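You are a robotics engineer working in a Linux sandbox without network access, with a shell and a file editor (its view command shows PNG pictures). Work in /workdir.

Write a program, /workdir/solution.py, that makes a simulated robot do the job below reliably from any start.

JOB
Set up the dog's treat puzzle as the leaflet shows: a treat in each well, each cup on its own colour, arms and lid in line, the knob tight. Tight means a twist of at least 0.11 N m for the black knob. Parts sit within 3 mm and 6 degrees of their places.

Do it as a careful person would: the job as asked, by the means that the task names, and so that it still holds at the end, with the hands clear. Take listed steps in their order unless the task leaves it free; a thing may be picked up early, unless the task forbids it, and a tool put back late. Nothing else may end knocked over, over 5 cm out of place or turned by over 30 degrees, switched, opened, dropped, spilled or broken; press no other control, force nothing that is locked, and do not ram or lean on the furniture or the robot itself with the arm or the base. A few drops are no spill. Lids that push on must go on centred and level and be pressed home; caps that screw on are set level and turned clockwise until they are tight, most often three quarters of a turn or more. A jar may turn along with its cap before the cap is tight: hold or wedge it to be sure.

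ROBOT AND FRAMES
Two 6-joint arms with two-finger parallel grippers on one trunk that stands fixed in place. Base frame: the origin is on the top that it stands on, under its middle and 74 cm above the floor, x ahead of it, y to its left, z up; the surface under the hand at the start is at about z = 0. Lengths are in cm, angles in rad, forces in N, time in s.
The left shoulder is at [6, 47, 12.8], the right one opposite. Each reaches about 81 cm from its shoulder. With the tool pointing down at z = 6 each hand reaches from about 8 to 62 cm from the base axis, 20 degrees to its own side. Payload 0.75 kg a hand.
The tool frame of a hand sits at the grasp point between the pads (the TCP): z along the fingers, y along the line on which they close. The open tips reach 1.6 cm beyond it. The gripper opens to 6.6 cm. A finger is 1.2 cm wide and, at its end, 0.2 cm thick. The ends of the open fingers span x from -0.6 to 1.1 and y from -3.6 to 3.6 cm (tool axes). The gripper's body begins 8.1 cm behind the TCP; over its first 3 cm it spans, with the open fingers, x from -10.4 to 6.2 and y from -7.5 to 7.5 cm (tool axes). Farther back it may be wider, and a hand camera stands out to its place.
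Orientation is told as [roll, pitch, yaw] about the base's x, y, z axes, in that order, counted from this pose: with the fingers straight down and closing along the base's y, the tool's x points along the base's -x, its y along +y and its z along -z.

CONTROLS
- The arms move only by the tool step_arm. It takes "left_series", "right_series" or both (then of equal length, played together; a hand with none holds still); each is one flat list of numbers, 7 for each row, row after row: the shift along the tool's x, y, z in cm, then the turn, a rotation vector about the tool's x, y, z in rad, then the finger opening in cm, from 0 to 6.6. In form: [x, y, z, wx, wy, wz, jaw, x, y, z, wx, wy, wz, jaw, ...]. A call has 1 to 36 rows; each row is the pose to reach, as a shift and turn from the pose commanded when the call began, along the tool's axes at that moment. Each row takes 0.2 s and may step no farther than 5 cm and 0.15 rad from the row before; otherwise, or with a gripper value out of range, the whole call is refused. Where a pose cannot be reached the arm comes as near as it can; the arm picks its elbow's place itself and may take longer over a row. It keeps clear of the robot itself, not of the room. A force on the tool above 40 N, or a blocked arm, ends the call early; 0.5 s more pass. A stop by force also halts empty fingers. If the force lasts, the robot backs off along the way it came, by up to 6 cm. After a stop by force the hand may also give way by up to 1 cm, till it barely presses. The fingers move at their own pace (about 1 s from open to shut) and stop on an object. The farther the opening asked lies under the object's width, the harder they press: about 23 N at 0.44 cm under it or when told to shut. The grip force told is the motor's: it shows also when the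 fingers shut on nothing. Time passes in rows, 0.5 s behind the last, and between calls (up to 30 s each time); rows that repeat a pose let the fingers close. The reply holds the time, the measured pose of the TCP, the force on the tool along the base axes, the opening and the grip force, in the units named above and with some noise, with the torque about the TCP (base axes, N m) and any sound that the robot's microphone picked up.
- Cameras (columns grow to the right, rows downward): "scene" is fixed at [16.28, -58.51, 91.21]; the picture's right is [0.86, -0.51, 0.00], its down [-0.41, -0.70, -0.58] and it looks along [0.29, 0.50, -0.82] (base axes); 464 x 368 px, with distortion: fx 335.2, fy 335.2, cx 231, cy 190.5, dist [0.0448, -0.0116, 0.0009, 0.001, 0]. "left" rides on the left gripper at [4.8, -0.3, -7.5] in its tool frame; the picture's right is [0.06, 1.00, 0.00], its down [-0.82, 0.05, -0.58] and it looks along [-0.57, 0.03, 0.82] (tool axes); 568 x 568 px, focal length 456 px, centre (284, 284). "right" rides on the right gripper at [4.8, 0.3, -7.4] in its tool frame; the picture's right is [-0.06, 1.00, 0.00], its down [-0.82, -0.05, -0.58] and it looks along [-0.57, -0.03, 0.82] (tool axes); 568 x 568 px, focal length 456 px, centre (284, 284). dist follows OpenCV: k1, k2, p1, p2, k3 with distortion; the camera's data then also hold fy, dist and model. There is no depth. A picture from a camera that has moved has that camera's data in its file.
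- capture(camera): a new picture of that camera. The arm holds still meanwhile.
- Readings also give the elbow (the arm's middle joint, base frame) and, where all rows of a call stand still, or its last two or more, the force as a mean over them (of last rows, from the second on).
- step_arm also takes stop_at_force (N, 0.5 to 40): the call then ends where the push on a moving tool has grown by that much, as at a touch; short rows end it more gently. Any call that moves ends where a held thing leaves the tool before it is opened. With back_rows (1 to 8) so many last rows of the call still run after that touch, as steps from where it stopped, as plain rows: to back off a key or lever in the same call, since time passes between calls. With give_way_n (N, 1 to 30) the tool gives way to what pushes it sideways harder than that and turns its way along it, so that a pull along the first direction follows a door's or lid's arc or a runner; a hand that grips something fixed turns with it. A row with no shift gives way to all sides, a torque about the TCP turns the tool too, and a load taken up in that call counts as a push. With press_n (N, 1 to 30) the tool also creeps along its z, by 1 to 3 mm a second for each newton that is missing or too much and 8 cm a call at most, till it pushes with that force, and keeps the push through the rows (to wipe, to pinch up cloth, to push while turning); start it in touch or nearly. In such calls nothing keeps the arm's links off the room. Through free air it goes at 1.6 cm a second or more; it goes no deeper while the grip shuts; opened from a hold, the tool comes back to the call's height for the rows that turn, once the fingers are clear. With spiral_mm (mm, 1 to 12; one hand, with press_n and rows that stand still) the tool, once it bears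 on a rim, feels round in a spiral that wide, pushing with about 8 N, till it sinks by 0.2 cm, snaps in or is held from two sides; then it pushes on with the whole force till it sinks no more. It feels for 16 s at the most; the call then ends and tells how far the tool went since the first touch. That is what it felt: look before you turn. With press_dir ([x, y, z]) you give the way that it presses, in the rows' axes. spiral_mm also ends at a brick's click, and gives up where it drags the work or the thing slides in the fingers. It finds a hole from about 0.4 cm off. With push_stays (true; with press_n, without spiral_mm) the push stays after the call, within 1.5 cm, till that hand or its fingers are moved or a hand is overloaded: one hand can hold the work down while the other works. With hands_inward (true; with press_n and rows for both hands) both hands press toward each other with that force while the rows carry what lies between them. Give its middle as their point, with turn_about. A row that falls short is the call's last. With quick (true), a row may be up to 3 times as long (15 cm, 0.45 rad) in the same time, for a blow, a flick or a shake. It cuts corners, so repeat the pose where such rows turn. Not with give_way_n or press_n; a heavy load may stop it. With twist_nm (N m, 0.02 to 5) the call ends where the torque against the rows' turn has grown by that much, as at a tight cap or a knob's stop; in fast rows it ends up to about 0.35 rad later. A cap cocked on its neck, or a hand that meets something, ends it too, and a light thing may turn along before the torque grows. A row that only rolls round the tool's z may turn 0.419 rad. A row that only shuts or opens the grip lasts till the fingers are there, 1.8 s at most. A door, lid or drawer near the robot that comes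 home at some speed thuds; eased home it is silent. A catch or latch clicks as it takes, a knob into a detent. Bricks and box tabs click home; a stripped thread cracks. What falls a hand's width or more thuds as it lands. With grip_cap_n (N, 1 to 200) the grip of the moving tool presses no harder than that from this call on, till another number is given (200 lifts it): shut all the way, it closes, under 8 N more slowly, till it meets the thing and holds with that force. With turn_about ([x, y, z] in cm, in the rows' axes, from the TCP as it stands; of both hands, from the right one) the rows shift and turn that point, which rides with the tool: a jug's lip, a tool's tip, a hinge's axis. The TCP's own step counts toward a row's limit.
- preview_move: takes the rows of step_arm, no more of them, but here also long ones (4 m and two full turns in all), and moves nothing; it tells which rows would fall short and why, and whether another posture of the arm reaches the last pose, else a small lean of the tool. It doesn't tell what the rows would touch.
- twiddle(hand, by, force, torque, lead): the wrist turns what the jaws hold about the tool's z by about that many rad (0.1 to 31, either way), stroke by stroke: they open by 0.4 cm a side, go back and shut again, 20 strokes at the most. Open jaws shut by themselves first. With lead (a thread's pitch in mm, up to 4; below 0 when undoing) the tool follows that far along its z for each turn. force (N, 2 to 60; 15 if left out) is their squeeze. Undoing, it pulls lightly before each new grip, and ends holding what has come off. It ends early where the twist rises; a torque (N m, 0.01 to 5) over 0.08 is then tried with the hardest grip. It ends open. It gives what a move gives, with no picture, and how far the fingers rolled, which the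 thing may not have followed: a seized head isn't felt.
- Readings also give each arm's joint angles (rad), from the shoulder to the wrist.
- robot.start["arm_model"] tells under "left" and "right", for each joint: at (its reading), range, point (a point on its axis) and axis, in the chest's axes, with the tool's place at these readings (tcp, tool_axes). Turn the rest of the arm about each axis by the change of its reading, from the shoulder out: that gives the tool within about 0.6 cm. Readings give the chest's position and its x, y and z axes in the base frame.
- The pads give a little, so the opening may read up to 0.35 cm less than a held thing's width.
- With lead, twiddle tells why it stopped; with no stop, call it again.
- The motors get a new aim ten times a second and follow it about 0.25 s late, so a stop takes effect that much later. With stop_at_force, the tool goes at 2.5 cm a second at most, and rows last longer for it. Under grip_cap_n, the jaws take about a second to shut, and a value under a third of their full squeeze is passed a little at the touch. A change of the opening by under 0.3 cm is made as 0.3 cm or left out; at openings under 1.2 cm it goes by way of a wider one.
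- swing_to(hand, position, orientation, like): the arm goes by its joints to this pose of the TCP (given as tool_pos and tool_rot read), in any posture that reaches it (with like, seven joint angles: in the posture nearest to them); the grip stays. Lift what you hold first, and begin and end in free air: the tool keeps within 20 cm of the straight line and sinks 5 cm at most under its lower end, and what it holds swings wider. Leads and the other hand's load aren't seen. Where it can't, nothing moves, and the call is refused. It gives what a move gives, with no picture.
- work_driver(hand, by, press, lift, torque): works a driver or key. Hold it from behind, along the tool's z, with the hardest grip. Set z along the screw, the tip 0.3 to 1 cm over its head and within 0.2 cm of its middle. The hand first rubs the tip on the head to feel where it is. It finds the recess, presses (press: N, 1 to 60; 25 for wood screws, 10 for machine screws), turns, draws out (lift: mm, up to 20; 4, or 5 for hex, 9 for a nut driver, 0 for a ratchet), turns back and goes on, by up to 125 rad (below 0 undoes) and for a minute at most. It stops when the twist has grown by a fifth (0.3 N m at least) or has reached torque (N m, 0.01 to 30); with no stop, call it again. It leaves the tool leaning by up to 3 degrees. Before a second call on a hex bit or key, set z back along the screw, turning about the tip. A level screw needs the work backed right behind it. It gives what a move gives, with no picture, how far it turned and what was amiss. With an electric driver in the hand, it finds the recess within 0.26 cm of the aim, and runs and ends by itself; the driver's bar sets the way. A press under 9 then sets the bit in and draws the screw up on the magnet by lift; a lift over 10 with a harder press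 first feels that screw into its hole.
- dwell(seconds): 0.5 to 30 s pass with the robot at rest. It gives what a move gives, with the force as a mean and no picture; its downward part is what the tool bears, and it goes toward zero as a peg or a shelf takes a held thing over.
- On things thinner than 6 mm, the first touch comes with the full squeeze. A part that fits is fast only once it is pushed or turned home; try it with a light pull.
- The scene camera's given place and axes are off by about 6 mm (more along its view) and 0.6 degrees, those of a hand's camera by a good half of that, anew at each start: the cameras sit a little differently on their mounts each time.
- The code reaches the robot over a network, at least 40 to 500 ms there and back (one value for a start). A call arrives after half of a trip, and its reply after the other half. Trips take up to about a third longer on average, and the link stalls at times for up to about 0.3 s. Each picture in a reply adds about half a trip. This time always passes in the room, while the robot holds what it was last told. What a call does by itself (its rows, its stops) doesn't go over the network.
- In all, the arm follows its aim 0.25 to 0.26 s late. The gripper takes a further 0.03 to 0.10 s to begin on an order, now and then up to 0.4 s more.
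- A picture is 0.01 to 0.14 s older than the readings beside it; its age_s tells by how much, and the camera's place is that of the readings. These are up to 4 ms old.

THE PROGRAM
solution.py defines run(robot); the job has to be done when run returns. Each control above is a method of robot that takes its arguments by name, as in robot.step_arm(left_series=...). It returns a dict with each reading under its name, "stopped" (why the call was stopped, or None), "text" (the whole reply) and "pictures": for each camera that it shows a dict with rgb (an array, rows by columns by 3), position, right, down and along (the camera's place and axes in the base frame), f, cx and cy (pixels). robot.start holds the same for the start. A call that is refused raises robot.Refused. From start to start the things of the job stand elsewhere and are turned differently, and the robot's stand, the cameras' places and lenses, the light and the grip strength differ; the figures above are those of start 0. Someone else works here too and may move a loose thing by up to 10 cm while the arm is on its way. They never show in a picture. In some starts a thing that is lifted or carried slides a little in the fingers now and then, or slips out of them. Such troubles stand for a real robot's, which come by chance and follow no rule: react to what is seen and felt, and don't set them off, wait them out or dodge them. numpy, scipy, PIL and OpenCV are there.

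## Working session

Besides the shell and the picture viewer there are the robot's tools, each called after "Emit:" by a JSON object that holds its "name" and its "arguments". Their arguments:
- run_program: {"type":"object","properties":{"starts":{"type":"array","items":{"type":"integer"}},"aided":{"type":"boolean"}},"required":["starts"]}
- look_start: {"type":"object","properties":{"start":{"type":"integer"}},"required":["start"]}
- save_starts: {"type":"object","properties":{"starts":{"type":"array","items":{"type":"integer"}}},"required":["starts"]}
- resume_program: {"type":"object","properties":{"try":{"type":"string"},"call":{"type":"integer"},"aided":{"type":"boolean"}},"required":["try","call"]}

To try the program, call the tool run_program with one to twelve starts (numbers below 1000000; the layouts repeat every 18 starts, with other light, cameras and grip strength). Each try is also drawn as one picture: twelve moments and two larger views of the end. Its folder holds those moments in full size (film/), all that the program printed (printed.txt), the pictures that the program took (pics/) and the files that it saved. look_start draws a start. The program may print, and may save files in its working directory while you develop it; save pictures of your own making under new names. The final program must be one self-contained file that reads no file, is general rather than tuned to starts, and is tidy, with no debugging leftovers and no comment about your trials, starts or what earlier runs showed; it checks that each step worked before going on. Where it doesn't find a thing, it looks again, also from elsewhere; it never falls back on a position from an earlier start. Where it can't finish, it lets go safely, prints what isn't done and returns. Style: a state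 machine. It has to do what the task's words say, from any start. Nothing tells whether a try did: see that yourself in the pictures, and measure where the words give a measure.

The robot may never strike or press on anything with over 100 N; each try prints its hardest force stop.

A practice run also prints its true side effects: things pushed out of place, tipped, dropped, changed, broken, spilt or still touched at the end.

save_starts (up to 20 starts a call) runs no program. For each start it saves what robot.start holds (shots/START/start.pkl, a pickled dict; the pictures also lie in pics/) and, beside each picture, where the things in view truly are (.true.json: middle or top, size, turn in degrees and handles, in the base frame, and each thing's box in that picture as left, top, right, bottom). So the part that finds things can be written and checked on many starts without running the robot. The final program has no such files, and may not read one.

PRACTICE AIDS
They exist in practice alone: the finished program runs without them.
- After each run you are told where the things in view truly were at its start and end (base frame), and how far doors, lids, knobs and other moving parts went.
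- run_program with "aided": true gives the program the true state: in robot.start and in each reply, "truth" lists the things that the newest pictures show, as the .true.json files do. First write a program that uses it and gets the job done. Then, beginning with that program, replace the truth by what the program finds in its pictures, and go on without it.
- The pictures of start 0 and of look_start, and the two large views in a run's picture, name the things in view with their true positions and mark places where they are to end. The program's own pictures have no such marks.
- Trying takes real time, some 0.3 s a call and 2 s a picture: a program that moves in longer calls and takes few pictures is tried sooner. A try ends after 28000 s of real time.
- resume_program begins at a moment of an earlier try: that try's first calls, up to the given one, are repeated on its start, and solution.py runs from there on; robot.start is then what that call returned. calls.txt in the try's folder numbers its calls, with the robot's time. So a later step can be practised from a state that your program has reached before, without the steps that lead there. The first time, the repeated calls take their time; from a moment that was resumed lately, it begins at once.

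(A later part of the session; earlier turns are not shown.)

```bash
cd /workdir && cat src/d_arm.py src/e_hand.py
```

```text
# ---------------------------------------------------------------- the arms

class Arm:
    """Kinematics of one arm, in the frame of its own readings."""

    LEAST_BEND = 0.24

    def __init__(self, start, name):
        model = start["arm_model"][name]
        points = np.array(model["point"])
        upper = points[3] - points[1]
        self.shoulder = points[1] + start["chest position"]
        self.upper, self.fore, self.hand = norm(upper), norm(points[5] - points[3]), norm(model["tcp"] - points[5])
        self.bend = np.arctan2(np.cross(UP, upper) @ model["axis"][1], upper[2]) - model["at"][1]
        self.limits = np.array(model["range"])[[0, 1, 3, 4, 5, 6]]
        self.side = np.sign(self.shoulder[1])

    def forward(self, q):
        swivel = rz(q[0])
        fore = swivel @ ry(q[1] + q[2])
        tool = fore @ rz(q[3]) @ ry(q[4]) @ rz(q[5])
        upper = swivel @ ry(q[1] + self.bend)
        return self.shoulder + self.upper * upper[:, 2] + self.fore * fore[:, 2] + self.hand * tool[:, 2], tool

    def inverse(self, pose):
        wrist = pose[0] - self.hand * pose[1][:, 2] - self.shoulder
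        cosine = (wrist @ wrist - self.upper ** 2 - self.fore ** 2) / (2 * self.upper * self.fore)
        elbow = np.arccos(np.clip(cosine, -1.0, 1.0))
        swivel = np.arctan2(wrist[1], wrist[0])
        lift = (np.arctan2(norm(wrist[:2]), wrist[2]) - self.bend
                - np.arctan2(self.fore * np.sin(elbow), self.upper + self.fore * np.cos(elbow)))
        w = (rz(swivel) @ ry(lift + elbow + self.bend)).T @ pose[1]
        return np.array([swivel, lift, elbow + self.bend, np.arctan2(w[1, 2], w[0, 2]),
                         np.arccos(np.clip(w[2, 2], -1.0, 1.0)), np.arctan2(w[2, 1], -w[2, 0])])

    def margin(self, q):
        """How far the joints are from their limits and the elbow from being stretched."""
        return min((q - self.limits[:, 0]).min(), (self.limits[:, 1] - q).min(), q[2] - self.bend - self.LEAST_BEND)

    def loads(self, q):
        """Levers of the weight about shoulder and elbow, as shares of the longest."""
        fore, hand = np.sin(q[1] + q[2]), np.sin(q[1] + q[2] + q[4])
        return np.array([0.55 * np.sin(q[1] + self.bend) + 0.35 * fore + 0.1 * hand, 0.8 * fore + 0.2 * hand])

    def crowds_foot(self, tool):
        """The robot keeps a low gripper off the arm's foot; only the camera's side may come close."""
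        body = tool[0] - 7.0 * tool[1][:, 2]
        is_narrow = abs(wrap(heading(tool[1]) - self.azimuth(body))) < 0.15 and tool[1][2, 0] > -0.01
        return norm((body - self.shoulder)[:2]) < (15.5 if is_narrow else 18.3)

    def azimuth(self, point):
        return np.arctan2(point[1] - self.shoulder[1], point[0] - self.shoulder[0])

    def to_polar(self, pose):
        """Azimuth and radius about the shoulder, height, heading from the azimuth, and lean."""
        azimuth, yaw = self.azimuth(pose[0]), heading(pose[1])
        return np.r_[azimuth, norm((pose[0] - self.shoulder)[:2]), pose[0][2], wrap(yaw - azimuth),
                     rlog(rz(-yaw) @ pose[1] @ DOWN)]

    def from_polar(self, v):
        position = np.r_[self.shoulder[:2] + v[1] * np.array([np.cos(v[0]), np.sin(v[0])]), v[2]]
        return position, rz(v[0] + v[3]) @ rexp(v[4:]) @ DOWN

    def outlook(self, azimuth, radius, z, tilt):
        return self.from_polar(np.r_[azimuth, radius, z, 0.0, 0.0, -tilt, 0.0])

    def within_reach(self, pose):
        """The pose, drawn in towards the shoulder as far as the arm's length demands."""
        wrist = pose[0] - self.hand * pose[1][:, 2] - self.shoulder
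        longest = (self.upper + self.fore) * np.cos(self.LEAST_BEND / 2)
        excess = norm(wrist[:2]) - np.sqrt(max(longest ** 2 - wrist[2] ** 2, 100.0))
        return pose[0] - max(excess, 0.0) * np.r_[wrist[:2], 0.0] / norm(wrist[:2]), pose[1]

    def path(self, waypoints, step=3.0):
        """Poses that swing round the shoulder through the waypoints and slow down at the end."""
        corners = [self.to_polar(pose) for pose in waypoints]
        points = corners[:1]
        for a, b in zip(corners, corners[1:]):
            d = b - a
            rows = max(norm([d[0] * max(a[1], b[1]), d[1], d[2]]) / step, (abs(d[0] + d[3]) + norm(d[4:])) / 0.09)
            points += list(np.linspace(a, b, int(np.ceil(rows - 1e-3)) + 1)[1:])
        points = points + corners[-1:] if len(points) == 1 else points
        points.insert(-1, 0.3 * points[-2] + 0.7 * points[-1])
        return [self.within_reach(self.from_polar(v)) for v in points[1:]]


class Friction:
    """Kalman filter over how far an arm's joints trail their command.

    Per joint: the middle of its dead band, and the band's width as a share of the usual.
    """

    SLIP = np.array([2.0, 3.0, 3.0, 2.5, 2.5, 2.5]) / 1000
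    SPREAD = np.array([4.0, 12.0, 8.0, 4.0, 5.0, 4.0]) / 1000

    def __init__(self, arm):
        self.arm = arm
        self.state = np.r_[np.zeros(6), np.ones(6)]
        self.cov = np.diag(np.r_[self.SPREAD, [0.3] * 6] ** 2)

    def usual(self, q):
        """Middle and half width of the dead bands; both grow with the arm's reach."""
        radius = norm((self.arm.forward(q)[0] - self.arm.shoulder)[:2])
        middle = [0.0, np.interp(radius, [25, 60], [-1.0, -28.0]), 0.0, 0.0, 0.0, 0.0]
        band = [4.5, np.interp(radius, [25, 52], [7.0, 12.0]), 7.5, 3.0, 3.5, 4.5]
        return np.array(middle) / 1000, np.array(band) / 1000

    def lag(self, q, way):
        middle, band = self.usual(q)
        return middle + self.state[:6] + way * band * self.state[6:]

    def reset(self):
        self.state[:6], self.cov[:6], self.cov[:, :6] = 0.0, 0.0, 0.0
        self.cov[:6, :6] = np.diag(2 * self.SPREAD) ** 2

    def learn(self, start, q, aim, way):
        """Takes in a move from start to q, which drove the joints the given ways towards aim."""
        self.cov[:6, :6] += np.diag(self.SPREAD ** 2 * (0.01 + norm(q - start) ** 2))
        surprise = aim - q - self.lag(q, way)
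        driven = (way != 0) & ((way * (q - start) > 0.002) | (way * surprise > 0))
        stretch = 0.04 / (self.arm.upper * np.sin(max(q[2] - self.arm.bend, 0.2) / 2))
        play = stretch * np.array([0.0, -0.5, 1.0, 0.0, -0.5, 0.0])
        noise = (np.diag(self.SLIP ** 2) + np.outer(play, play))[np.ix_(driven, driven)]
        slope = np.c_[np.eye(6), np.diag(way * self.usual(q)[1])][driven]
        gain = self.cov @ slope.T @ np.linalg.inv(slope @ self.cov @ slope.T + noise)
        self.state += gain @ surprise[driven]
        self.state[6:] = np.clip(self.state[6:], 0.3, 2.5)
        self.cov -= gain @ slope @ self.cov


class Calibration:
    """Kalman filter over the errors of both arms and the pose of the board.

    Per arm: six joint offsets, two sags, the shift of its foot, and shift and turn of its camera.
    """

    SPREAD = np.r_[0.02, 0.012, 0.012, 0.05, 0.025, 0.05, 0.01, 0.01, 0.3, 0.3, 0.2, [0.04] * 3, [0.006] * 3]
    VIEW_NOISE = np.diag(np.square([0.04] * 3 + [0.002] * 3))
    BOARD_DRIFT = (0.05, 0.05, 0.002)
    SIZE = len(SPREAD)

    def __init__(self):
        self.state = np.zeros(2 * self.SIZE + 3)
        self.cov = np.diag(np.square(np.r_[self.SPREAD, self.SPREAD, 1.0, 1.0, 1.0]))

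    def of(self, index, state=None):
        return (self.state if state is None else state)[index * self.SIZE:(index + 1) * self.SIZE]

    @property
    def board(self):
        x, y, yaw = self.state[-3:]
        return upright(x, y, 0.0, yaw)

    def update(self, hand, view, fit, known):
        """Takes in a fit of the board, made about the view's tool point; False if it makes no sense."""
        pivot, camera = view.tool[0], view.camera
        weight = fit.information @ np.linalg.inv(np.eye(6) + self.VIEW_NOISE @ fit.information)

        def miss(state):
            x, y, yaw = state[-3:]
            expected = compose(camera, compose(invert(hand.poses(view.reading, state)[1]), upright(x, y, 0.0, yaw)))
            change = compose(fit.pose, invert(expected))
            return np.r_[apply(change, pivot) - pivot, rlog(change[1])]

        for has_moved in (False, True)[not known:]:
            prior, cov = self.state.copy(), self.cov.copy()
            if has_moved:
                prior[-3:] = *fit.pose[0][:2], heading(fit.pose[1])
            cov[-3:, -3:] += np.diag(np.square([5.0, 5.0, 0.3] if has_moved else self.BOARD_DRIFT))
            state, firmness = prior, np.linalg.inv(cov)
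            for _ in range(2):
                residual = miss(state)
                slope = np.column_stack([(residual - miss(state + 1e-4 * e)) / 1e-4 for e in np.eye(len(state))])
                cov = np.linalg.inv(firmness + slope.T @ weight @ slope)
                state = prior + cov @ slope.T @ weight @ (residual + slope @ (state - prior))
            residual = miss(state)
            self.strain = residual @ weight @ residual + (state - prior) @ firmness @ (state - prior)
            if self.strain < 50:
                self.state, self.cov = state, (cov + cov.T) / 2
                view.tool, view.camera = hand.poses(view.reading)
                return True
        return False


class Setback(Exception):
    """Something went wrong that another try may mend."""


class Hand:
    """An arm with its gripper and camera, moved by calibrated poses."""

    STICKY = np.array([2.0, 2.0, 2.0, 1.8, 1.8, 5.0]) / 1000    # smaller joint steps are left out
    LEAN = 0.02

    def __init__(self, robot, index, name, calibration):
        self.robot, self.index, self.name, self.calibration = robot, index, name, calibration
        self.arm = Arm(robot.start, name)
        self.friction = Friction(self.arm)
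        self.note(robot.start)
        self.mount = compose(invert(self.reading), self.camera_of(robot.start["pictures"][name]))
        self.mount_shift = np.zeros(3)
        self.gains = np.ones(3)
        self.jaw, self.load = FULL_OPENING, None
        self.forget_command()

    # what the readings mean

    @staticmethod
    def camera_of(picture):
        u, _, v = np.linalg.svd(np.c_[picture["right"], picture["down"], picture["along"]])
        return np.array(picture["position"], float), u @ v

    def note(self, reply):
        axes = Rotation.from_euler("xyz", reply[self.name + "_tool_rot"]).as_matrix() @ DOWN
        self.reading = np.array(reply[self.name + "_tool_pos"], float), axes
        self.opening = reply[self.name + "_opening"]
        self.twist = -axes[:, 2] @ reply[self.name + "_moment"] / max(abs(axes[2, 2]), 0.5)

    @property
    def joints(self):
        return self.arm.inverse(self.reading)

    @property
    def tool(self):
        return self.tool_at(self.joints)

    def offsets(self, q, errors):
        return errors[:6] + np.r_[0.0, errors[6:8] * self.arm.loads(q), 0.0, 0.0, 0.0]

    def tool_at(self, q, state=None):
        errors = self.calibration.of(self.index, state)
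        position, axes = self.arm.forward(q + self.offsets(q, errors))
        return position + errors[8:11], axes

    def joints_for(self, pose):
        errors = self.calibration.of(self.index)
        q = self.arm.inverse((pose[0] - errors[8:11], pose[1]))
        return q - self.offsets(q, errors)

    def poses(self, reading, state=None):
        """The poses of tool and camera that belong to a reading."""
        errors = self.calibration.of(self.index, state)
        tool = self.tool_at(self.arm.inverse(reading), state)
        mount = self.mount[0] + self.mount_shift + errors[11:14], rexp(errors[14:17]) @ self.mount[1]
        return tool, compose(tool, mount)

    def margin(self, pose):
        return self.arm.margin(self.joints_for(pose))

    # the camera

    def snap(self):
        return dict(self.robot.capture(camera=self.name)["pictures"][self.name], reading=self.reading)

    def view(self, picture):
        view = View(picture, self.gains, picture["reading"], *self.poses(picture["reading"]))
        view.hide_fingers(self.opening)
        return view

    def look(self):
        """A new view, in which the load is measured and then counts as hidden."""
        view = self.view(self.snap())
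        if self.load:
            self.measure_load(view)
            view.cover(apply(compose(view.tool, self.load.pose), self.load.shape.hull), 4, view.hidden)
        return view

    def fits_round(self, shape):
        return -0.55 < self.opening - 2 * shape.half_width < 0.3

    def measure_load(self, view):
        shape = self.load.shape
        if not self.fits_round(shape):
            raise Setback(f"the {self.load.name} has slipped out")
        pivot = apply(view.tool, [shape.pad, 0.0, TIP[2] - shape.bite / 2])
        spread = [0.3, 0.05, 0.08, 0.003, 0.003 if shape.is_round else 0.03, 0.003 if shape.is_round else 0.01]
        model = replace(shape, colour=None, outline=None) if shape.is_round else shape
        fit = fit_shape(view, model, compose(view.tool, self.load.pose), spread, 14, view.tool[1], pivot)
        if fit.match > 0.6:
            self.load.pose = compose(invert(view.tool), fit.pose)

    def learn_camera(self, pictures):
        """Takes white balance and the camera's true place from pictures of the table with open fingers."""
        self.gains = table_gains(pictures)
        shifts = [fit_mount(View(picture, self.gains, None, None, self.mount), self.opening) for picture in pictures]
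        shifts = [shift for shift in shifts if shift is not None]
        if shifts:
            self.mount_shift = np.median(shifts, axis=0)
        return bool(shifts)

    # moving

    def forget_command(self):
        self.friction.reset()
        self.command = self.arm.forward(self.joints + self.friction.lag(self.joints, 0.0))

    def row(self, pose):
        shift, turn = compose(invert(self.command), pose)
        return [float(value) for value in (*shift, *rlog(turn), self.jaw)]

    def send(self, commands, **options):
        series = [value for pose in commands for value in self.row(pose)]
        reply = self.robot.step_arm(**{self.name + "_series": series}, **options)
        self.note(reply)
        self.command = commands[-1]
        if reply["stopped"] or "out of reach" in reply["text"]:
            self.forget_command()
        if reply["stopped"]:
            raise Setback(f"the {self.name} hand was stopped: {reply['stopped']}")

    def follow(self, targets, touching=False):
        """Plays joint targets, leading each joint that has to move by its friction."""
        start, way, commands = self.joints, np.zeros(6), []
        last, aim = start.copy(), self.arm.inverse(self.command)
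        for q in targets:
            moves = np.abs(q - last) > np.where(way * (q - last) > 0, 0.0, self.STICKY)
            way[moves], last[moves] = np.sign(q - last)[moves], q[moves]
            aim = np.where(way != 0, last + self.friction.lag(q, way), aim)
            commands.append(self.arm.forward(aim))
        self.send(commands)
        if not touching:
            self.friction.learn(start, self.joints, aim, way)
            if np.abs(self.friction.state[:6]).max() > 0.05:
                self.forget_command()

    def travel(self, path, touching=False):
        for i in range(0, len(path), 24):
            self.follow([self.joints_for(pose) for pose in path[i:i + 24]], touching)

    def roll(self, angle):
        """Turns the last joint alone."""
        calls = int(np.ceil(abs(angle) / 3.0))
        for _ in range(calls):
            turns = np.linspace(0.0, angle / calls, 2 + int(abs(angle) / calls / 0.3))[1:]
            self.follow(self.joints + np.outer(turns, np.eye(6)[5]), touching=True)

    def slide(self, pose, step=1.5):
        self.travel(self.arm.path([self.tool, pose], step))

    def miss(self, pose, point):
        return apply(pose, point) - apply(self.tool, point)

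    def nudge(self, pose, point, height=0.0, touching=False):
        """A short move that brings a point of the tool to where it is at a pose.

        The big joints move in jerks, so they stay where the wrist can make up for them.
        """
        start, q, goal = self.joints, self.joints_for(pose), apply(pose, point)

        def error(joints):
            tool = self.tool_at(joints)
            return np.r_[(goal - apply(tool, point))[:2], wrap(heading(pose[1]) - heading(tool[1]))]

        for stay in ([0, 1, 2], [1, 2], [0], []):
            end = q.copy()
            end[stay] = start[stay]
            slope = np.column_stack([(error(end) - error(end + 1e-4 * e)) / 1e-4 for e in np.eye(6)[3:]])
            end[3:] += np.linalg.solve(slope.T @ slope + 1e-3 * np.eye(3), slope.T @ error(end))
            tool = self.tool_at(end)
            if norm(rlog(pose[1].T @ tool[1])) < self.LEAN and (1 not in stay or abs(goal - apply(tool, point))[2] < height):
                break
        step = end - start
        rows = min(24, 1 + int(max(norm(pose[0] - self.tool[0]) / 0.5, np.abs(step).max() / 0.06)))
        run_up = end - np.sign(step) * (np.abs(step) > self.STICKY) * [0.0, 0.0, 0.0, 0.012, 0.012, 0.0]
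        small = 1 in stay and np.abs(step).max() < 0.01
        self.follow([run_up, run_up, end] if small else np.linspace(start, end, rows + 1)[1:], touching)

    def settle(self, pose, point, tolerance, height):
        """Nudges until a point of the tool is where it would be at the pose."""
        misses = []
        for _ in range(8):
            miss, turn = self.miss(pose, point), norm(rlog(pose[1].T @ self.tool[1]))
            if norm(miss[:2]) < tolerance and abs(miss[2]) < height and turn < 1.5 * self.LEAN:
                return
            misses.append(norm(miss))
            if len(misses) > 2 and min(misses[-2:]) > 0.8:
                break
            self.nudge(pose, point, height)
        miss = self.miss(pose, point)
        if norm(miss[:2]) > 2 * tolerance or abs(miss[2]) > height + 0.2:
            raise Setback(f"the {self.name} hand doesn't come to rest where it should")

    def shut(self, squeeze):
        self.jaw = 0.0
        self.send([self.command] * 2, grip_cap_n=squeeze)

    def open(self, opening):
        self.jaw = opening
        for _ in range(4):
            self.send([self.command] * 2)
            if self.opening > opening - 0.35:
                return
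        raise Setback(f"the {self.name} fingers don't open")

    def let_go(self):
        if self.jaw == 0.0:
            self.open(min(self.opening + 1.5, FULL_OPENING))
        self.load = None

    def feel_twist(self):
        """The torque about the vertical that works against a clockwise turn."""
        self.send([self.command] * 3)
        return self.twist

    def can_reach(self, pose):
        """Asks the robot, which also keeps clear of its own body."""
        row = self.row(self.arm.forward(self.joints_for(pose)))
        return "every row is in reach" in self.robot.preview_move(**{self.name + "_series": row})
```

```bash
cd /workdir && cat src/f_scene.py src/g_rig.py
```

```text
# ---------------------------------------------------------------- the scene

@dataclass(eq=False)
class Part:
    name: str
    pose: tuple         # in the base frame while loose, in the tool's while held, in the board's once placed

    @property
    def shape(self):
        return SHAPES[self.name]


class Scene:
    """What is known of the table and of the things on it."""

    CELLS = np.stack(np.meshgrid(np.arange(8.0, 86.0), np.arange(-75.0, 76.0), [0.0], indexing="ij"), -1)[:, :, 0]
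    ROBOT = np.vstack([circle(radius, z, x, y, 24) for x, y, radius, top in
                       ((0, 0, 5, 40), (4, 47, 7, 14), (4, -47, 7, 14)) for z in range(2, top, 3)])

    def __init__(self, calibration):
        self.calibration = calibration
        self.loose, self.placed = [], {}
        self.bare, self.pale, self.filled = np.zeros((3, *self.CELLS.shape[:2]))
        self.walls = self.ROBOT

    @property
    def board(self):
        return self.calibration.board

    def on_board(self, but=None):
        return [(POST, self.board)] + [(part.shape, compose(self.board, part.pose))
                                       for part in self.placed.values() if part is not but]

    def lying(self, but=None):
        return [(part.shape, part.pose) for part in self.loose if part is not but]

    def obstacles(self, but=None):
        things = [(BOARD, self.board)] + self.on_board(but) + self.lying(but)
        return np.vstack([self.walls] + [apply(pose, shape.top) for shape, pose in things])

    @staticmethod
    def hidden(view, things, margin=3):
        mask = view.hidden.copy()
        for shape, pose in things:
            body = apply(pose, shape.hull)
            if ((body - view.camera[0]) @ view.camera[1][:, 2]).max() > 1.0:
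                view.cover(body, margin, mask)
        return mask

    def seat(self, step):
        x, y, z = step.seat
        if step.carrier in self.placed:
            carrier = self.placed[step.carrier].pose
            x, y = carrier[0][:2] + rz(wrap(heading(carrier[1]), np.pi))[:2, :2] @ [x, y]
        return compose(self.board, upright(x, y, z))

    def turn_layer(self, layer, yaw):
        """Notes the turn of an arm or the lid on the post; treats ride along."""
        turn = np.zeros(3), rz(wrap(yaw - heading(self.placed[layer].pose[1]), np.pi))
        for step, part in self.placed.items():
            if layer in (step, step.carrier):
                part.pose = compose(turn, part.pose)

    def sight(self, view, name):
        """Fits of the loose parts of a kind in a picture."""
        hidden = self.hidden(view, [(BOARD, self.board)] + self.on_board(), 1)
        shape = SHAPES[name]
        for fit in find_parts(view, name, TRAY_TOP * (name == "treat"), hidden):
            table = share_around(view, "table", shape, fit.pose, hidden)
            if name == "treat":
                if share_around(view, "orange", shape, fit.pose, hidden) < 0.4:
                    yield fit
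            elif table > 0.45:
                yield fit

    def sightings(self, view, names):
        """The loose parts in a picture, each with how well it is seen."""
        return [(fit.match * fit.seen / norm(fit.pose[0] - view.camera[0]), Part(name, fit.pose))
                for name in names for fit in self.sight(view, name)]

    def adopt(self, sightings):
        """Of several sightings of one part the best counts."""
        found = []
        for _, part in sorted(sightings, key=lambda sighting: -sighting[0]):
            same = [other for other in found if other.name == part.name
                    and (part.name != "treat" or norm(other.pose[0] - part.pose[0]) < 2.2)]
            if not same and norm(self.walls - part.pose[0], axis=1).min() > 2.0:
                found.append(part)
        names = {part.name for part in found}
        self.loose = [part for part in self.loose if part.name not in names] + found

    def map_table(self, view):
        uv = view.project(self.CELLS)
        near = norm(self.CELLS - view.camera[0], axis=-1) < 75
        seen = near & view.shows(uv, self.hidden(view, [(BOARD, self.board)] + self.on_board() + self.lying()))
        self.filled += seen
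        self.bare += seen * (sample(view.masks["table"], uv) > 0.5)
        self.pale += seen * (sample(view.masks["pale"], uv) > 0.5)

    def distance_to(self, points):
        gaps = self.CELLS[:, :, None, :2] - np.asarray(points)[:, :2]
        return norm(gaps, axis=-1).min(-1, initial=99.0)

    def tray_cells(self):
        """The cells round treats that lie close to at least two others."""
        treats = np.array([part.pose[0] for part in self.loose if part.name == "treat"]).reshape(-1, 3)
        near = (norm(treats[:, None] - treats, axis=-1) < 8.0).sum(1) > 2
        return self.distance_to(treats[near]) < 6.5

    def raise_walls(self):
        """Pale things that hide the table, like leaflet, jar and wall, rise steeply from their near side."""
        covered = (self.bare < 0.3 * self.filled) & ~self.tray_cells()
        pale = ndimage.uniform_filter(1.0 * (covered & (self.pale > 0)), 5) > 0.3
        blocked = ndimage.binary_opening(ndimage.binary_closing(covered & pale, np.ones((5, 5))), np.ones((4, 4)))
        depth = np.zeros(blocked.shape)
        for i in range(1, len(depth)):
            depth[i] = np.where(blocked[i], depth[i - 1] + 1, np.where(self.filled[i] == 0, depth[i - 1], 0))
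        cells, height = self.CELLS[depth > 0], np.minimum(2.0 + 3.0 * depth[depth > 0], 32.0)
        shell = (ndimage.binary_erosion(depth > 0) == 0)[depth > 0]
        columns = [cells[shell & (height > z)] + z * UP for z in range(1, 32, 3)]
        self.walls = np.vstack([self.ROBOT, (cells + height[:, None] * UP)[height < 32]] + columns)

    def room(self, but):
        """For each cell, how far the bare table reaches round it."""
        free = (self.bare > 0.5 * self.filled) & ~self.tray_cells()
        for shape, pose in [(BOARD, self.board)] + self.lying(but):
            free &= self.distance_to(apply(pose, shape.top)) > 1.2
        return ndimage.distance_transform_edt(np.pad(free, 1))[1:-1, 1:-1]


# ---------------------------------------------------------------- planning

TILTS = (0.0, 0.12, 0.24, 0.36, 0.48, 0.6, -0.15, -0.3)
TRAVEL_HEIGHT = 18.0


@dataclass
class Stance:
    """How a hand holds a part, and at which heading; the cost is infinite where it can't."""
    hand: Hand
    tilt: float
    along: float
    yaw: float = 0.0
    cost: float = np.inf


def grips(hands, shape):
    return [Stance(hand, tilt, along) for hand in hands for tilt in TILTS
            for along in ((0.0,) if shape.is_round else (0.0, 4.5, -4.5))]


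def jaw_for(shape):
    return min(2 * shape.half_width + 1.3, FULL_OPENING)


def best_stance(grip, shape, pose, lift, obstacles, ruled_out):
    """The best heading at which a grip holds a part at a pose and can lift it clear."""
    hand, best = grip.hand, replace(grip, cost=np.inf)
    azimuth = hand.arm.azimuth(pose[0])
    yaws = azimuth + np.arange(24) * np.pi / 12 if shape.is_round else heading(pose[1]) + np.array([0.0, np.pi])
    obstacles = obstacles[norm((obstacles - pose[0])[:, :2], axis=1) < 26]
    for yaw in sorted(yaws, key=lambda yaw: abs(wrap(yaw - azimuth))):
        cost = 0.25 * abs(wrap(yaw - azimuth))
        if cost > best.cost:
            break
        tool = grip_pose(shape, pose, yaw, grip.tilt, grip.along)
        margin = min(hand.margin(tool), hand.margin(raised(tool, lift)))
        if margin < 0.04 or hand.arm.crowds_foot(tool) or any(
                name == hand.name and norm(tool[0] - other[0]) < 2 and norm(rlog(tool[1].T @ other[1])) < 0.1
                for name, other in ruled_out):
            continue
        gap = gripper_gap(obstacles, tool, jaw_for(shape))
        cost += 4 * max(0.0, 0.2 - margin) + 0.5 * max(0.0, 2.2 - gap) ** 2
        if gap > 0.3 and cost < best.cost:
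            best = replace(grip, yaw=yaw, cost=cost)
    return best


def best_move(picks, puts):
    """The cheapest pair of stances with the same grip: its cost and the first of the two."""
    return min(((pick.cost + put.cost + 2.5 * abs(pick.tilt) + 0.25 * abs(pick.along), pick)
                for pick, put in zip(picks, puts)), key=lambda move: move[0])


def stroke_of(grip, shape, pose, obstacles):
    """The headings from which and to which a grip can turn a part clockwise on the spot."""
    hand, azimuth = grip.hand, grip.hand.arm.azimuth(pose[0])
    obstacles = obstacles[norm((obstacles - pose[0])[:, :2], axis=1) < 26]

    def is_free(yaw):
        tool = grip_pose(shape, pose, yaw, grip.tilt, 0.0)
        return (min(hand.margin(tool), hand.margin(raised(tool, 3.0))) > 0.04 and not hand.arm.crowds_foot(tool)
                and gripper_gap(obstacles, tool, FULL_OPENING) > 1.0)

    return [max(takewhile(is_free, azimuth + way * np.arange(0.0, 3.0, 0.1)), key=lambda yaw: way * yaw, default=azimuth)
            for way in (1, -1)]


def clearance(hand, tool, obstacles):
    """Least distance from obstacles to a hand at a pose and to what it carries."""
    free, load = gripper_gap(obstacles, tool, hand.opening), hand.load
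    return min(free, part_gap(obstacles, load.shape, compose(tool, load.pose))) if load else free


def route(hand, goal, obstacles):
    """A path to a pose that passes over the puzzle and, drawn in if need be, round tall things."""
    arm, start = hand.arm, hand.tool
    if norm((goal[0] - start[0])[:2]) < 2.0 and norm(rlog(goal[1].T @ start[1])) < 0.15:
        return arm.path([start, goal])
    over = [raised(pose, max(0.0, TRAVEL_HEIGHT - pose[0][2])) for pose in (start, goal)]
    wanted, best = min(2.0, *(clearance(hand, pose, obstacles) for pose in (start, goal))) - 0.2, None
    for radius in (90, 48, 40, 30):
        inner = [arm.from_polar(np.minimum(arm.to_polar(pose), [9, radius, 99, 9, 9, 9, 9])) for pose in over]
        path = arm.path([start, over[0], *inner, over[1], goal])
        least = min(clearance(hand, pose, obstacles) for pose in path)
        if best is None or least > best[0] + 0.1:
            best = least, path
        if least > wanted:
            break
    return best[1]


def viewpoint(hand, point, distance, turn=0.0, tilt=0.0):
    """A pose from which the hand's camera has a point above its fingers."""
    axes = attitude(hand.arm.azimuth(point) + turn, tilt)
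    return hand.arm.within_reach((point - axes @ (hand.mount[0] + distance * np.array([-0.34, 0.0, 0.94])), axes))


# ---------------------------------------------------------------- both hands at the table

class GiveUp(Exception):
    """The job can't be finished."""


class Rig:
    """Moves one hand at a time and keeps track of the board."""

    SURVEY = (0.45, 0.0, -0.45, -0.9, -1.35)        # azimuths, counted towards the arm's own side
    BOARD_VIEWS = ((30, 0.0, -0.1), (24, 0.9, 0.1), (33, -0.9, -0.15), (22, -0.4, 0.2), (27, 0.45, -0.25),
                   (36, 0.3, 0.0), (36, -0.3, -0.2), (28, 1.4, 0.0))    # distance, turn and tilt

    def __init__(self, robot):
        self.robot = robot
        self.calibration = Calibration()
        self.hands = [Hand(robot, i, name, self.calibration) for i, name in enumerate(("left", "right"))]
        self.scene = Scene(self.calibration)
        self.knows_board = False

    def obstacles(self):
        return self.scene.obstacles() if self.knows_board else self.scene.walls

    def go(self, hand, pose):
        for other in self.hands:
            if other is not hand:
                self.park(other)
        hand.travel(route(hand, pose, self.obstacles()))

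    def park(self, hand):
        pose = hand.arm.outlook(0.3 * hand.arm.side, 22, 30, -0.2)
        if norm(pose[0] - hand.tool[0]) > 5:
            hand.travel(route(hand, pose, self.obstacles()))

    def nearest_first(self, point):
        return sorted(self.hands, key=lambda hand: norm(hand.arm.shoulder - point))

    def looks(self, places):
        """Pictures from those of the places (hand, pose) that are safe to go to."""
        for hand, pose in places:
            if hand.margin(pose) > -0.03 and pose[0][2] > 16 and clearance(hand, pose, self.obstacles()) > 3:
                self.go(hand, pose)
                yield hand, hand.look()

    def places_round(self, point, hands):
        return [(hand, viewpoint(hand, point, *view)) for hand in hands for view in self.BOARD_VIEWS]

    def places_anywhere(self, hands):
        return [(hand, hand.arm.outlook(azimuth * hand.arm.side, radius, z, tilt))
                for radius, z, tilt, shift in ((24, 28, -0.25, 0.0), (38, 28, -0.3, -0.22), (22, 26, -0.55, 0.2))
                for hand in hands for azimuth in np.add(self.SURVEY, shift)]

    def see_board(self, hand, view, spots=None):
        """Fits the board in a picture and learns from it; None if it isn't seen well.

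        With a list of spots, which it adds to, it also finds a board that lies elsewhere.
        """
        hidden, board = self.scene.hidden(view, self.scene.on_board()), self.scene.board

        def attempts():
            if self.knows_board:
                yield board, [0.5, 0.5, 0.3, 0.01, 0.01, 0.03], 14
            if spots is not None:
                spots.extend(board_spots(view, hidden))
                for guess in list(guess_board(spots))[:4]:
                    yield guess, [3, 3, 1.5, 0.1, 0.1, 0.2], 28

        for guess, spread, reach in attempts():
            fit = fit_shape(view, BOARD, guess, spread, reach, pivot=view.tool[0], hidden=hidden)
            if fit.match > 0.8 and fit.seen > (0.05 if guess is board else 0.3):
                if self.calibration.update(hand, view, fit, self.knows_board):
                    self.knows_board = True
                    return fit
        return None

    def find_board(self, hands):
        spots = []
        places = self.places_round(self.scene.board[0], hands) * self.knows_board + self.places_anywhere(hands)
        for hand, view in self.looks(places):
            fit = self.see_board(hand, view, spots)
            if fit and fit.slack(10.0) < 0.05:
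                return view
        raise GiveUp("the board can't be found")
```

```bash
cd /workdir && cat src/h_job.py
```

```text
# ---------------------------------------------------------------- the job

class Job(Rig):
    """The state machine: each state is a method that returns the next one."""

    TRIES = 8           # setbacks in one step
    PATIENCE = 200      # states in one step
    TIGHT = 0.17        # N m over the twist of the freely turning knob
    ASKEW = 0.05        # rad that an arm or the lid may be out of line

    def __init__(self, robot):
        super().__init__(robot)
        self.steps = leaflet()
        self.knob = next(step for step in self.steps if step.name == "knob")
        self.task = self.step = self.part = self.stance = self.spot = self.origin = self.stroke = None
        self.setbacks = self.effort = 0
        self.ruled_out, self.pictures, self.free_twists = [], [], []
        self.is_tight = False

    @property
    def hand(self):
        return self.stance.hand

    def run(self):
        state = self.survey
        while state:
            self.effort += 1
            try:
                if self.setbacks > self.TRIES or self.effort > self.PATIENCE:
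                    raise GiveUp("this step keeps failing")
                state = state()
            except (Setback, self.robot.Refused) as trouble:
                print(trouble)
                self.setbacks += 1
                state = self.recover
            except GiveUp as reason:
                print(reason)
                state = self.give_up()

    # getting to know the table

    def survey(self):
        for hand in self.hands:
            self.park(hand)
        self.pictures = []
        for hand in self.hands:
            pictures = []
            for azimuth in self.SURVEY:
                self.go(hand, hand.arm.outlook(azimuth * hand.arm.side, 22, 30, -0.2))
                pictures.append(hand.snap())
            if not hand.learn_camera(pictures):
                raise Setback(f"the {hand.name} camera doesn't show its fingers well")
            self.pictures += [(hand, picture) for picture in pictures]
            for picture in pictures:
                self.see_board(hand, hand.view(picture), [])
        return self.calibrate

    def calibrate(self):
        if not self.knows_board:
            self.find_board(self.hands)
        for hand in reversed(self.hands):
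            good = 0
            for place in self.BOARD_VIEWS:
                for _, view in self.looks([(hand, viewpoint(hand, self.scene.board[0], *place))]):
                    good += self.see_board(hand, view, []) is not None
                if good == 5:
                    break
            if good < 3:
                self.find_board([hand])
                raise Setback(f"the {hand.name} hand has seen too little of the board")
        return self.take_stock

    def take_stock(self):
        views = [hand.view(picture) for hand, picture in self.pictures]
        sightings = [sighting for view in views for sighting in self.scene.sightings(view, SHAPES)]
        self.scene.adopt(sightings)
        for view in views:
            self.scene.map_table(view)
        self.scene.raise_walls()
        self.scene.loose = []
        self.scene.adopt(sightings)
        return self.next_step

    # choosing what to do

    def next_step(self):
        placed = self.scene.placed
        tasks = [(step, self.square) for step, part in placed.items()
                 if not part.shape.is_round and abs(wrap(heading(part.pose[1]), np.pi)) > self.ASKEW]
        tasks += [(self.knob, self.reach_knob)] * (self.knob in placed and not self.is_tight)
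        tasks += [(step, self.locate) for step in self.steps if step not in placed] + [(None, self.review)]
        if tasks[0] != self.task:
            self.task, self.setbacks, self.effort, self.ruled_out = tasks[0], 0, 0, []
        self.step, state = self.task
        self.part = placed.get(self.step, self.part)
        return state

    def candidates(self):
        return [part for part in self.scene.loose if part.name == self.step.name]

    def locate(self):
        if self.candidates():
            return self.plan
        places = self.places_anywhere(self.hands)
        if self.part and self.part.name == self.step.name:
            places = self.places_round(self.part.pose[0], self.nearest_first(self.part.pose[0])[:1])[:3] + places
        for _, view in self.looks(places):
            self.scene.adopt(self.scene.sightings(view, [self.step.name]))
            if self.candidates():
                return self.plan
        raise GiveUp(f"no {self.step.name} can be found")

    def goal(self):
        """Where the step's part is to be let go, and the height from which it has to go straight down."""
        shape, seat = SHAPES[self.step.name], self.scene.seat(self.step)
        return raised(seat, max(0.0, self.step.rim + 0.3 + shape.bite - shape.height - seat[0][2])), self.step.entry

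    def target(self):
        return (self.spot, 1.0) if self.spot else self.goal()

    def stances(self, pose, entry, obstacles, among=None):
        shape = self.part.shape
        return [best_stance(grip, shape, pose, entry + 0.8 - pose[0][2], obstacles, self.ruled_out)
                for grip in among or grips(self.hands, shape)]

    def resting_place(self, picks, puts, obstacles):
        """The best spot on the table to set the part down at and take it anew: (cost, pick, spot)."""
        shape, room = self.part.shape, self.scene.room(self.part)
        picks = [pick for pick in picks if pick.cost < np.inf]
        shoulders = [[stance.hand.arm.shoulder for stance in stances if stance.cost < np.inf] for stances in (picks, puts)]
        spots = []
        for i, j in np.argwhere(room[::2, ::2] > shape.half_width + 1.0) * 2:
            for yaw in [0.0] if shape.is_round else np.arange(6) * np.pi / 6:
                ends = np.outer([-1, 1], rz(yaw)[:2, 0]) * (shape.half_length - shape.half_width) + [i, j]
                if ndimage.map_coordinates(room, ends.T, order=1).min() > shape.half_width + 1.0:
                    spot = upright(*self.scene.CELLS[i, j], yaw)
                    reach = max(norm(np.array(side) - spot[0], axis=1).min() for side in shoulders)
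                    spots.append((max(reach, 50.0) - 0.5 * min(room[i, j], 7.0), spot))
        best = np.inf, None, None
        for _, spot in sorted(spots, key=lambda spot: spot[0])[:40]:
            cost, pick = best_move(picks, self.stances(spot, 2.0, obstacles, picks))
            if cost < best[0]:
                cost += best_move(self.stances(spot, 2.0, obstacles), puts)[0]
                best = min(best, (cost, pick, spot), key=lambda way: way[0])
        return best

    def plan(self):
        shoulder = self.nearest_first(np.mean([part.pose[0] for part in self.candidates()], axis=0))[0].arm.shoulder
        for self.part in sorted(self.candidates(), key=lambda part: norm(part.pose[0] - shoulder)):
            obstacles = self.scene.obstacles(but=self.part)
            picks = self.stances(self.part.pose, self.part.pose[0][2] + self.part.shape.bite + 1.2, obstacles)
            puts = self.stances(*self.goal(), obstacles)
            if min(put.cost for put in puts) == np.inf:
                raise GiveUp(f"no hand can bring the {self.step.name} {self.step.where}")
            if min(pick.cost for pick in picks) == np.inf:
                continue
            (cost, self.stance), self.spot = best_move(picks, puts), None
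            if cost > 4.0:
                detour, pick, spot = self.resting_place(picks, puts, obstacles)
                if detour + 1.5 < cost:
                    cost, self.stance, self.spot = detour, pick, spot
            if cost < np.inf:
                return self.approach
        raise GiveUp(f"no hand can take the {self.step.name}")

    # taking a part

    def yaw_at(self, pose):
        """The stance's heading, made to agree with a long part at a pose."""
        return self.stance.yaw + (0.0 if self.part.shape.is_round else wrap(heading(pose[1]) - self.stance.yaw, np.pi))

    def pick_pose(self):
        pose = self.part.pose
        return grip_pose(self.part.shape, pose, self.yaw_at(pose), self.stance.tilt, self.stance.along)

    def approach(self):
        hand, part, shape = self.hand, self.part, self.part.shape
        hand.jaw = jaw_for(shape)
        self.go(hand, backed(self.pick_pose(), shape.bite + 4.5))
        if not hand.can_reach(self.pick_pose()):
            self.ruled_out.append((hand.name, self.pick_pose()))
            return self.plan
        view = hand.look()
        fit = fit_standing(view, shape, part.pose, 1.0, view.hidden)
        fits = [fit] if fit.match > 0.7 and fit.seen > 0.3 else list(self.scene.sight(view, part.name))
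        if not fits:
            self.scene.loose = [other for other in self.scene.loose if other.name != part.name]
            raise Setback(f"the {part.name} isn't where it was")
        was, part.pose = part.pose, min((fit.pose for fit in fits), key=lambda pose: norm(pose[0] - part.pose[0]))
        if part.name == "treat" and norm(part.pose[0] - was[0]) > 1.5:
            self.scene.loose = [other for other in self.scene.loose if other.name != "treat"]
            self.scene.loose += [Part("treat", fit.pose) for fit in fits]
        turned_by = 0.0 if shape.is_round else abs(wrap(heading(part.pose[1]) - heading(was[1]), np.pi))
        return self.plan if norm(part.pose[0] - was[0]) > 1.5 or turned_by > 0.15 else self.grasp

    def grasp(self):
        hand, part, shape = self.hand, self.part, self.part.shape
        hand.nudge(raised(self.pick_pose(), shape.bite + 1.2), TIP)
        view = hand.look()
        fit = fit_standing(view, shape, part.pose, 0.4, view.hidden)
        if fit.match < 0.55 or norm(fit.twist[:3]) > 0.6:
            raise Setback(f"the {part.name} has moved")
        part.pose = fit.pose
        hand.settle(raised(self.pick_pose(), shape.bite + 0.5), TIP, 0.2, 0.35)
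        if shape.bite > 0.8:
            hand.nudge(raised(self.pick_pose(), 0.6), TIP)
        hand.settle(self.pick_pose(), TIP, 0.12, 0.15)
        hand.shut(shape.squeeze)
        if not hand.fits_round(shape):
            raise Setback(f"the fingers missed the {part.name}")
        self.origin = hand.tool
        lever = (shape.height - shape.bite / 2) * UP
        middle = apply(invert(hand.tool), part.pose[0] + lever) * [1.0, 0.0, 1.0]
        axes = attitude(0.0, -np.arcsin(hand.tool[1][2, 0])).T
        self.scene.loose.remove(part)
        part.pose, hand.load = (middle - axes @ lever, axes), part
        hand.slide(raised(hand.tool, 2.5))
        hand.look()
        return self.carry

    # putting it in its place

    def tool_over(self, z):
        """The tool's pose with the part upright over its target, its underside at a height."""
        pose = self.target()[0]
        return compose(upright(*pose[0][:2], z, self.yaw_at(pose)), invert(self.part.pose))

    def underside(self):
        return apply(self.hand.tool, self.part.pose[0])[2]

    def carry(self):
        hand, (pose, entry), obstacles = self.hand, self.target(), self.scene.obstacles()
        [put] = self.stances(pose, entry, obstacles, [self.stance])
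        if put.cost == np.inf:
            puts = self.stances(*self.goal(), obstacles)
            if min(put.cost for put in puts) < np.inf:
                self.spot = self.resting_place([replace(self.stance, cost=0.0)], puts, obstacles)[2]
            if self.spot is None or self.spot is pose:
                raise GiveUp(f"no hand can bring the {self.step.name} {self.step.where}")
            return self.carry
        self.stance = put
        self.go(hand, self.tool_over(entry + 4.5))
        if not hand.can_reach(self.tool_over(pose[0][2])):
            self.ruled_out.append((hand.name, self.tool_over(pose[0][2])))
            return self.carry
        view = hand.look()
        if not self.spot:
            fit = self.see_board(hand, view)
            if fit is None or fit.slack(10.0) > 0.1:
                view = self.find_board([hand])
            self.see_layers(view)
            if norm(self.target()[0][0] - pose[0]) > 1.0:
                return self.carry
            if norm(hand.miss(self.tool_over(entry + 4.5), self.part.pose[0])) > 4.0:
                self.go(hand, self.tool_over(entry + 4.5))
        return self.lower

    def lower(self):
        hand, entry = self.hand, self.target()[1]
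        hand.nudge(self.tool_over(entry + 1.3), self.part.pose[0])
        view = hand.look()
        if not self.spot:
            if not self.see_board(hand, view):
                raise Setback("the board isn't where it was")
            self.see_layers(view)
        hand.settle(self.tool_over(entry + 0.45), self.part.pose[0], 0.08, 0.25)
        return self.insert

    def sink(self, z, slack):
        """Lowers the part's underside to a height; False if something holds it up."""
        for push in (0.0, 0.25, 0.5):
            self.hand.nudge(self.tool_over(z - push), self.part.pose[0], touching=True)
            if self.underside() < z + slack:
                return True
        return False

    def insert(self):
        (bottom, entry), hand = self.target(), self.hand
        bottom = bottom[0][2]
        is_down = all(self.sink(z, 0.45) for z in entry - np.array([0.8, 2.2, 3.7, 5.2, 6.7]) if z > bottom + 0.6)
        if is_down and self.step.carrier and not self.spot:
            bottom = self.underside() - tip_level(hand.tool) + self.step.rim + 0.3
            is_down = self.sink(bottom, 0.25)
            hand.settle(self.tool_over(bottom), self.part.pose[0], 0.25, 0.2)
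        elif is_down:
            is_down = self.sink(bottom - 0.1, 0.25) or self.underside() < bottom + min(0.4, 0.6 * (entry - bottom))
        if not is_down:
            hand.slide(self.tool_over(entry + 1.0))
            raise Setback(f"the {self.part.name} doesn't go down")
        return self.release

    def release(self):
        hand, part = self.hand, self.part
        pose = compose(hand.tool, part.pose)
        hand.open(jaw_for(part.shape))
        hand.load = None
        part.pose = upright(*pose[0][:2], 0.0 if self.spot else self.step.seat[2], heading(pose[1]))
        hand.slide(raised(hand.tool, max(part.shape.bite + 6.0, self.target()[1] + 3 - pose[0][2])))
        if self.spot:
            self.scene.loose.append(part)
            return self.plan
        part.pose = compose(invert(self.scene.board), part.pose)
        self.scene.placed[self.step] = part
        return self.check

    # turning things on the post

    def post_grip(self, yaw):
        """The tool's pose round the step's part on the post."""
        pose = compose(self.scene.board, upright(0.0, 0.0, self.part.pose[0][2] + 0.2))
        return grip_pose(self.part.shape, pose, yaw, self.stance.tilt, 0.0)

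    def swing_round(self, yaw):
        """Turns the hand about the post to a heading."""
        was, self.stance.yaw = self.stance.yaw, yaw
        if self.stance.tilt == 0.0:
            self.hand.roll(was - yaw)
        else:
            yaws = np.linspace(was, yaw, 2 + int(abs(yaw - was) / 0.08))[1:]
            self.hand.travel([self.post_grip(yaw) for yaw in yaws], touching=self.hand.jaw == 0.0)

    def hover_over_post(self, opening):
        hand, pose = self.hand, self.post_grip(self.stance.yaw)
        hand.jaw = opening
        self.go(hand, raised(pose, KNOB_LOOSE + SHAPES["knob"].height + 1.5 - tip_level(pose)))

    def look_at_post(self):
        view = self.hand.look()
        if not self.see_board(self.hand, view):
            self.hand.slide(raised(self.hand.tool, 4.0))
            self.find_board([self.hand])
            raise Setback("the board isn't where it was")
        return view

    def reach_knob(self):
        """Brings that hand over the knob which can turn it in the longest strokes."""
        shape, pose = self.part.shape, compose(self.scene.board, self.part.pose)
        obstacles = self.scene.obstacles(but=self.part)
        strokes = [(grip, stroke_of(grip, shape, pose, obstacles)) for grip in grips(self.hands, shape)]
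        self.stance, self.stroke = max(strokes, key=lambda way: (
            np.ptp(way[1]) / (1 + 5 * abs(way[0].tilt)) - 0.001 * norm(way[0].hand.arm.shoulder - pose[0])))
        if np.ptp(self.stroke) < 0.3:
            raise GiveUp("no hand can turn the knob")
        self.stance.yaw = self.stroke[0]
        self.hover_over_post(5.4)
        return self.grip_knob

    def grip_knob(self):
        hand, knob = self.hand, self.part
        fit = self.inspect(self.step, self.look_at_post())
        if fit.match < 0.6:
            raise Setback("the knob isn't seen on the post")
        knob.pose = upright(0.0, 0.0, np.clip(fit.pose[0][2], KNOB_HOME, KNOB_LOOSE))
        hand.settle(self.post_grip(self.stance.yaw), TIP * [0.0, 0.0, 0.5], 0.1, 0.3)
        hand.shut(18.0 + 4.0 * self.setbacks)
        if not hand.fits_round(knob.shape):
            raise Setback("the fingers missed the knob")
        if knob.pose[0][2] > KNOB_LOOSE - 0.12:
            hand.nudge(raised(hand.tool, -0.3), TIP, touching=True)
        return self.turn_knob

    def turn_knob(self):
        """One stroke; near its home the knob is turned bit by bit, feeling the twist."""
        hand, (start, end) = self.hand, self.stroke
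        is_high = self.part.pose[0][2] > KNOB_HOME + 0.35
        excess = strained = 0.0
        while self.stance.yaw > end and not self.is_tight:
            stride = 2.0 if is_high else 0.5 if excess < 0.07 else 0.2
            self.swing_round(max(end, self.stance.yaw - stride))
            if is_high:
                self.free_twists.append(hand.twist)
                continue
            free = np.median(self.free_twists or [0.1])
            excess = hand.twist - free
            self.is_tight = excess > self.TIGHT and hand.feel_twist() - free > self.TIGHT
            strained += stride * (excess > 0.1)
            if strained > 1.5 and not self.is_tight:
                raise Setback("the fingers slip on the knob")
        hand.open(5.4)
        if self.is_tight:
            hand.slide(raised(hand.tool, 5.0))
            self.see_layers(self.look_at_post())
            return self.next_step
        self.swing_round(start)
        return self.grip_knob

    def square(self):
        """Brings a layer and those above it in line by closing the fingers on their sides."""
        layers = [step for step, part in self.scene.placed.items()
                  if not part.shape.is_round and step.seat[2] >= self.step.seat[2]]
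        turns = [wrap(heading(self.scene.placed[step].pose[1]), np.pi) for step in layers]
        turn, shape = (min(turns) + max(turns)) / 2, self.part.shape
        pose, obstacles = compose(self.scene.board, upright(*self.step.seat, turn)), self.scene.obstacles()
        self.stance = min((best_stance(grip, shape, raised(pose, 0.2), 9.0, obstacles, self.ruled_out)
                           for grip in grips(self.hands, shape) if grip.along == 0.0),
                          key=lambda stance: stance.cost + 2.5 * abs(stance.tilt))
        if self.stance.cost == np.inf:
            raise GiveUp(f"no hand can turn the {self.step.name}")
        hand = self.hand
        self.hover_over_post(FULL_OPENING)
        self.look_at_post()
        grip = self.post_grip(self.stance.yaw)
        hand.settle(raised(grip, hand.tool[0][2] - grip[0][2] - 1.0), TIP, 0.2, 0.4)
        hand.slide(raised(grip, 0.8), 0.8)
        hand.settle(grip, TIP, 0.15, 0.25)
        hand.shut(10.0)
        self.swing_round(self.stance.yaw + wrap(heading(self.scene.board[1]) - heading(hand.tool[1]), np.pi))
        hand.open(FULL_OPENING)
        hand.slide(raised(hand.tool, TRAVEL_HEIGHT - hand.tool[0][2]))
        for step in layers:
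            self.scene.turn_layer(step, 0.0)
        self.see_layers(self.look_at_post())
        return self.next_step

    # making sure

    def inspect(self, step, view):
        """Fits a placed part in a picture."""
        part = self.scene.placed[step]
        shape, pose = SUNK_TREAT if part.name == "treat" else part.shape, compose(self.scene.board, part.pose)
        above = [(other, there) for other, there in self.scene.on_board(but=part)
                 if other is POST and step is not self.knob or there[0][2] > pose[0][2] + 0.8 * shape.height]
        hidden = self.scene.hidden(view, above)
        if shape.colour in SPOTS:
            view.cover(apply(self.scene.seat(step), circle(SPOT_RADIUS)), 2, hidden)
        if shape.is_round:
            return fit_shape(view, shape, pose, [0.3, 0.3, 0.15, 0.003, 0.003, 0.003], 14, hidden=hidden)
        best = None
        for turn in (0.0, 0.08, -0.08, 0.16, -0.16, 0.28, -0.28, 0.4, -0.4):
            guess = compose(self.scene.seat(step), (np.zeros(3), part.pose[1] @ rz(turn)))
            fit = fit_shape(view, shape, guess, [0.05, 0.05, 0.05, 0.003, 0.003, 0.1], 9, hidden=hidden)
            best = fit if best is None or fit.match > best.match + 0.1 else best
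            if best.match > 0.75:
                break
        return best

    def see_layers(self, view):
        """Notes how the arms and the lid on the post are turned; gives those that were seen."""
        seen = set()
        for step, part in reversed(self.scene.placed.items()):
            if not part.shape.is_round:
                fit = self.inspect(step, view)
                if fit.match > 0.6 and fit.information[5, 5] > 1 / 0.008 ** 2:
                    self.scene.turn_layer(step, heading(fit.pose[1]) - heading(self.scene.board[1]))
                    seen.add(step)
        return seen

    def verdict(self, step, view):
        """Whether a placed part is in its seat; None if the picture doesn't tell."""
        part, fit = self.scene.placed[step], self.inspect(step, view)
        if fit.seen < 0.15 or fit.match < 0.6:
            return None
        off = fit.pose[0] - self.scene.seat(step)[0]
        if part.shape.is_round:
            part.pose = upright(*apply(invert(self.scene.board), fit.pose[0])[:2], step.seat[2])
        return norm(off[:2]) < (0.45 if part.name == "treat" else 0.23) and off[2] < 0.35

    def take_back(self, step):
        """A part that isn't in its seat counts as loose again."""
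        self.part = self.scene.placed.pop(step)
        self.part.pose = compose(self.scene.board, self.part.pose)
        self.scene.loose.append(self.part)
        raise Setback(f"the {step.name} doesn't sit {step.where}")

    def check(self):
        places = self.places_round(self.scene.seat(self.step)[0], [self.hand])[:4]
        for hand, view in chain([(self.hand, self.hand.look())], self.looks(places)):
            if self.see_board(hand, view, []):
                self.see_layers(view)
                verdict = self.verdict(self.step, view)
                if verdict:
                    return self.next_step
                if verdict is not None:
                    break
        self.take_back(self.step)

    def review(self):
        """A last look from several sides at the layers and the cups."""
        open_points = {step for step in self.steps if step.name in ("orange arm", "teal arm", "lid") or "cup" in step.name}
        for hand, view in self.looks(self.places_round(self.scene.board[0], self.nearest_first(self.scene.board[0]))):
            if self.see_board(hand, view, []):
                open_points -= self.see_layers(view)
                open_points -= {step for step in open_points if "cup" in step.name and self.verdict(step, view)}
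            if not open_points:
                break
        for step in open_points:
            if "cup" in step.name:
                self.take_back(step)
        return self.finish if self.next_step() == self.review else self.next_step

    def finish(self):
        for hand in self.hands:
            self.park(hand)
        print("The puzzle is set up.")

    # when things go wrong

    def recover(self):
        if self.task is None:
            return self.survey
        if self.stance is None:
            return self.next_step
        hand = self.hand
        if hand.load and hand.fits_round(hand.load.shape):
            return self.carry
        if hand.load:
            self.part.pose = upright(*hand.tool[0][:2], 0.0)
        hand.let_go()
        hand.slide(raised(hand.tool, max(0.0, TRAVEL_HEIGHT - hand.tool[0][2])))
        return self.next_step

    def give_up(self):
        """Puts back what is in the hand, clears the table and tells what is left to do."""
        try:
            for hand in sorted(self.hands, key=lambda hand: hand.jaw):
                if hand.load:
                    self.go(hand, raised(self.origin, 4.0))
                    hand.slide(raised(self.origin, 0.2))
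                hand.let_go()
                self.park(hand)
        except (Setback, self.robot.Refused) as trouble:
            print(trouble)
        left = [f"{step.name} {step.where}" for step in self.steps if step not in self.scene.placed]
        left += ["knob tight"] * (not self.is_tight)
        print("Not done:", "; ".join(left) or "arms and lid in line")


def run(robot):
    Job(robot).run()
```

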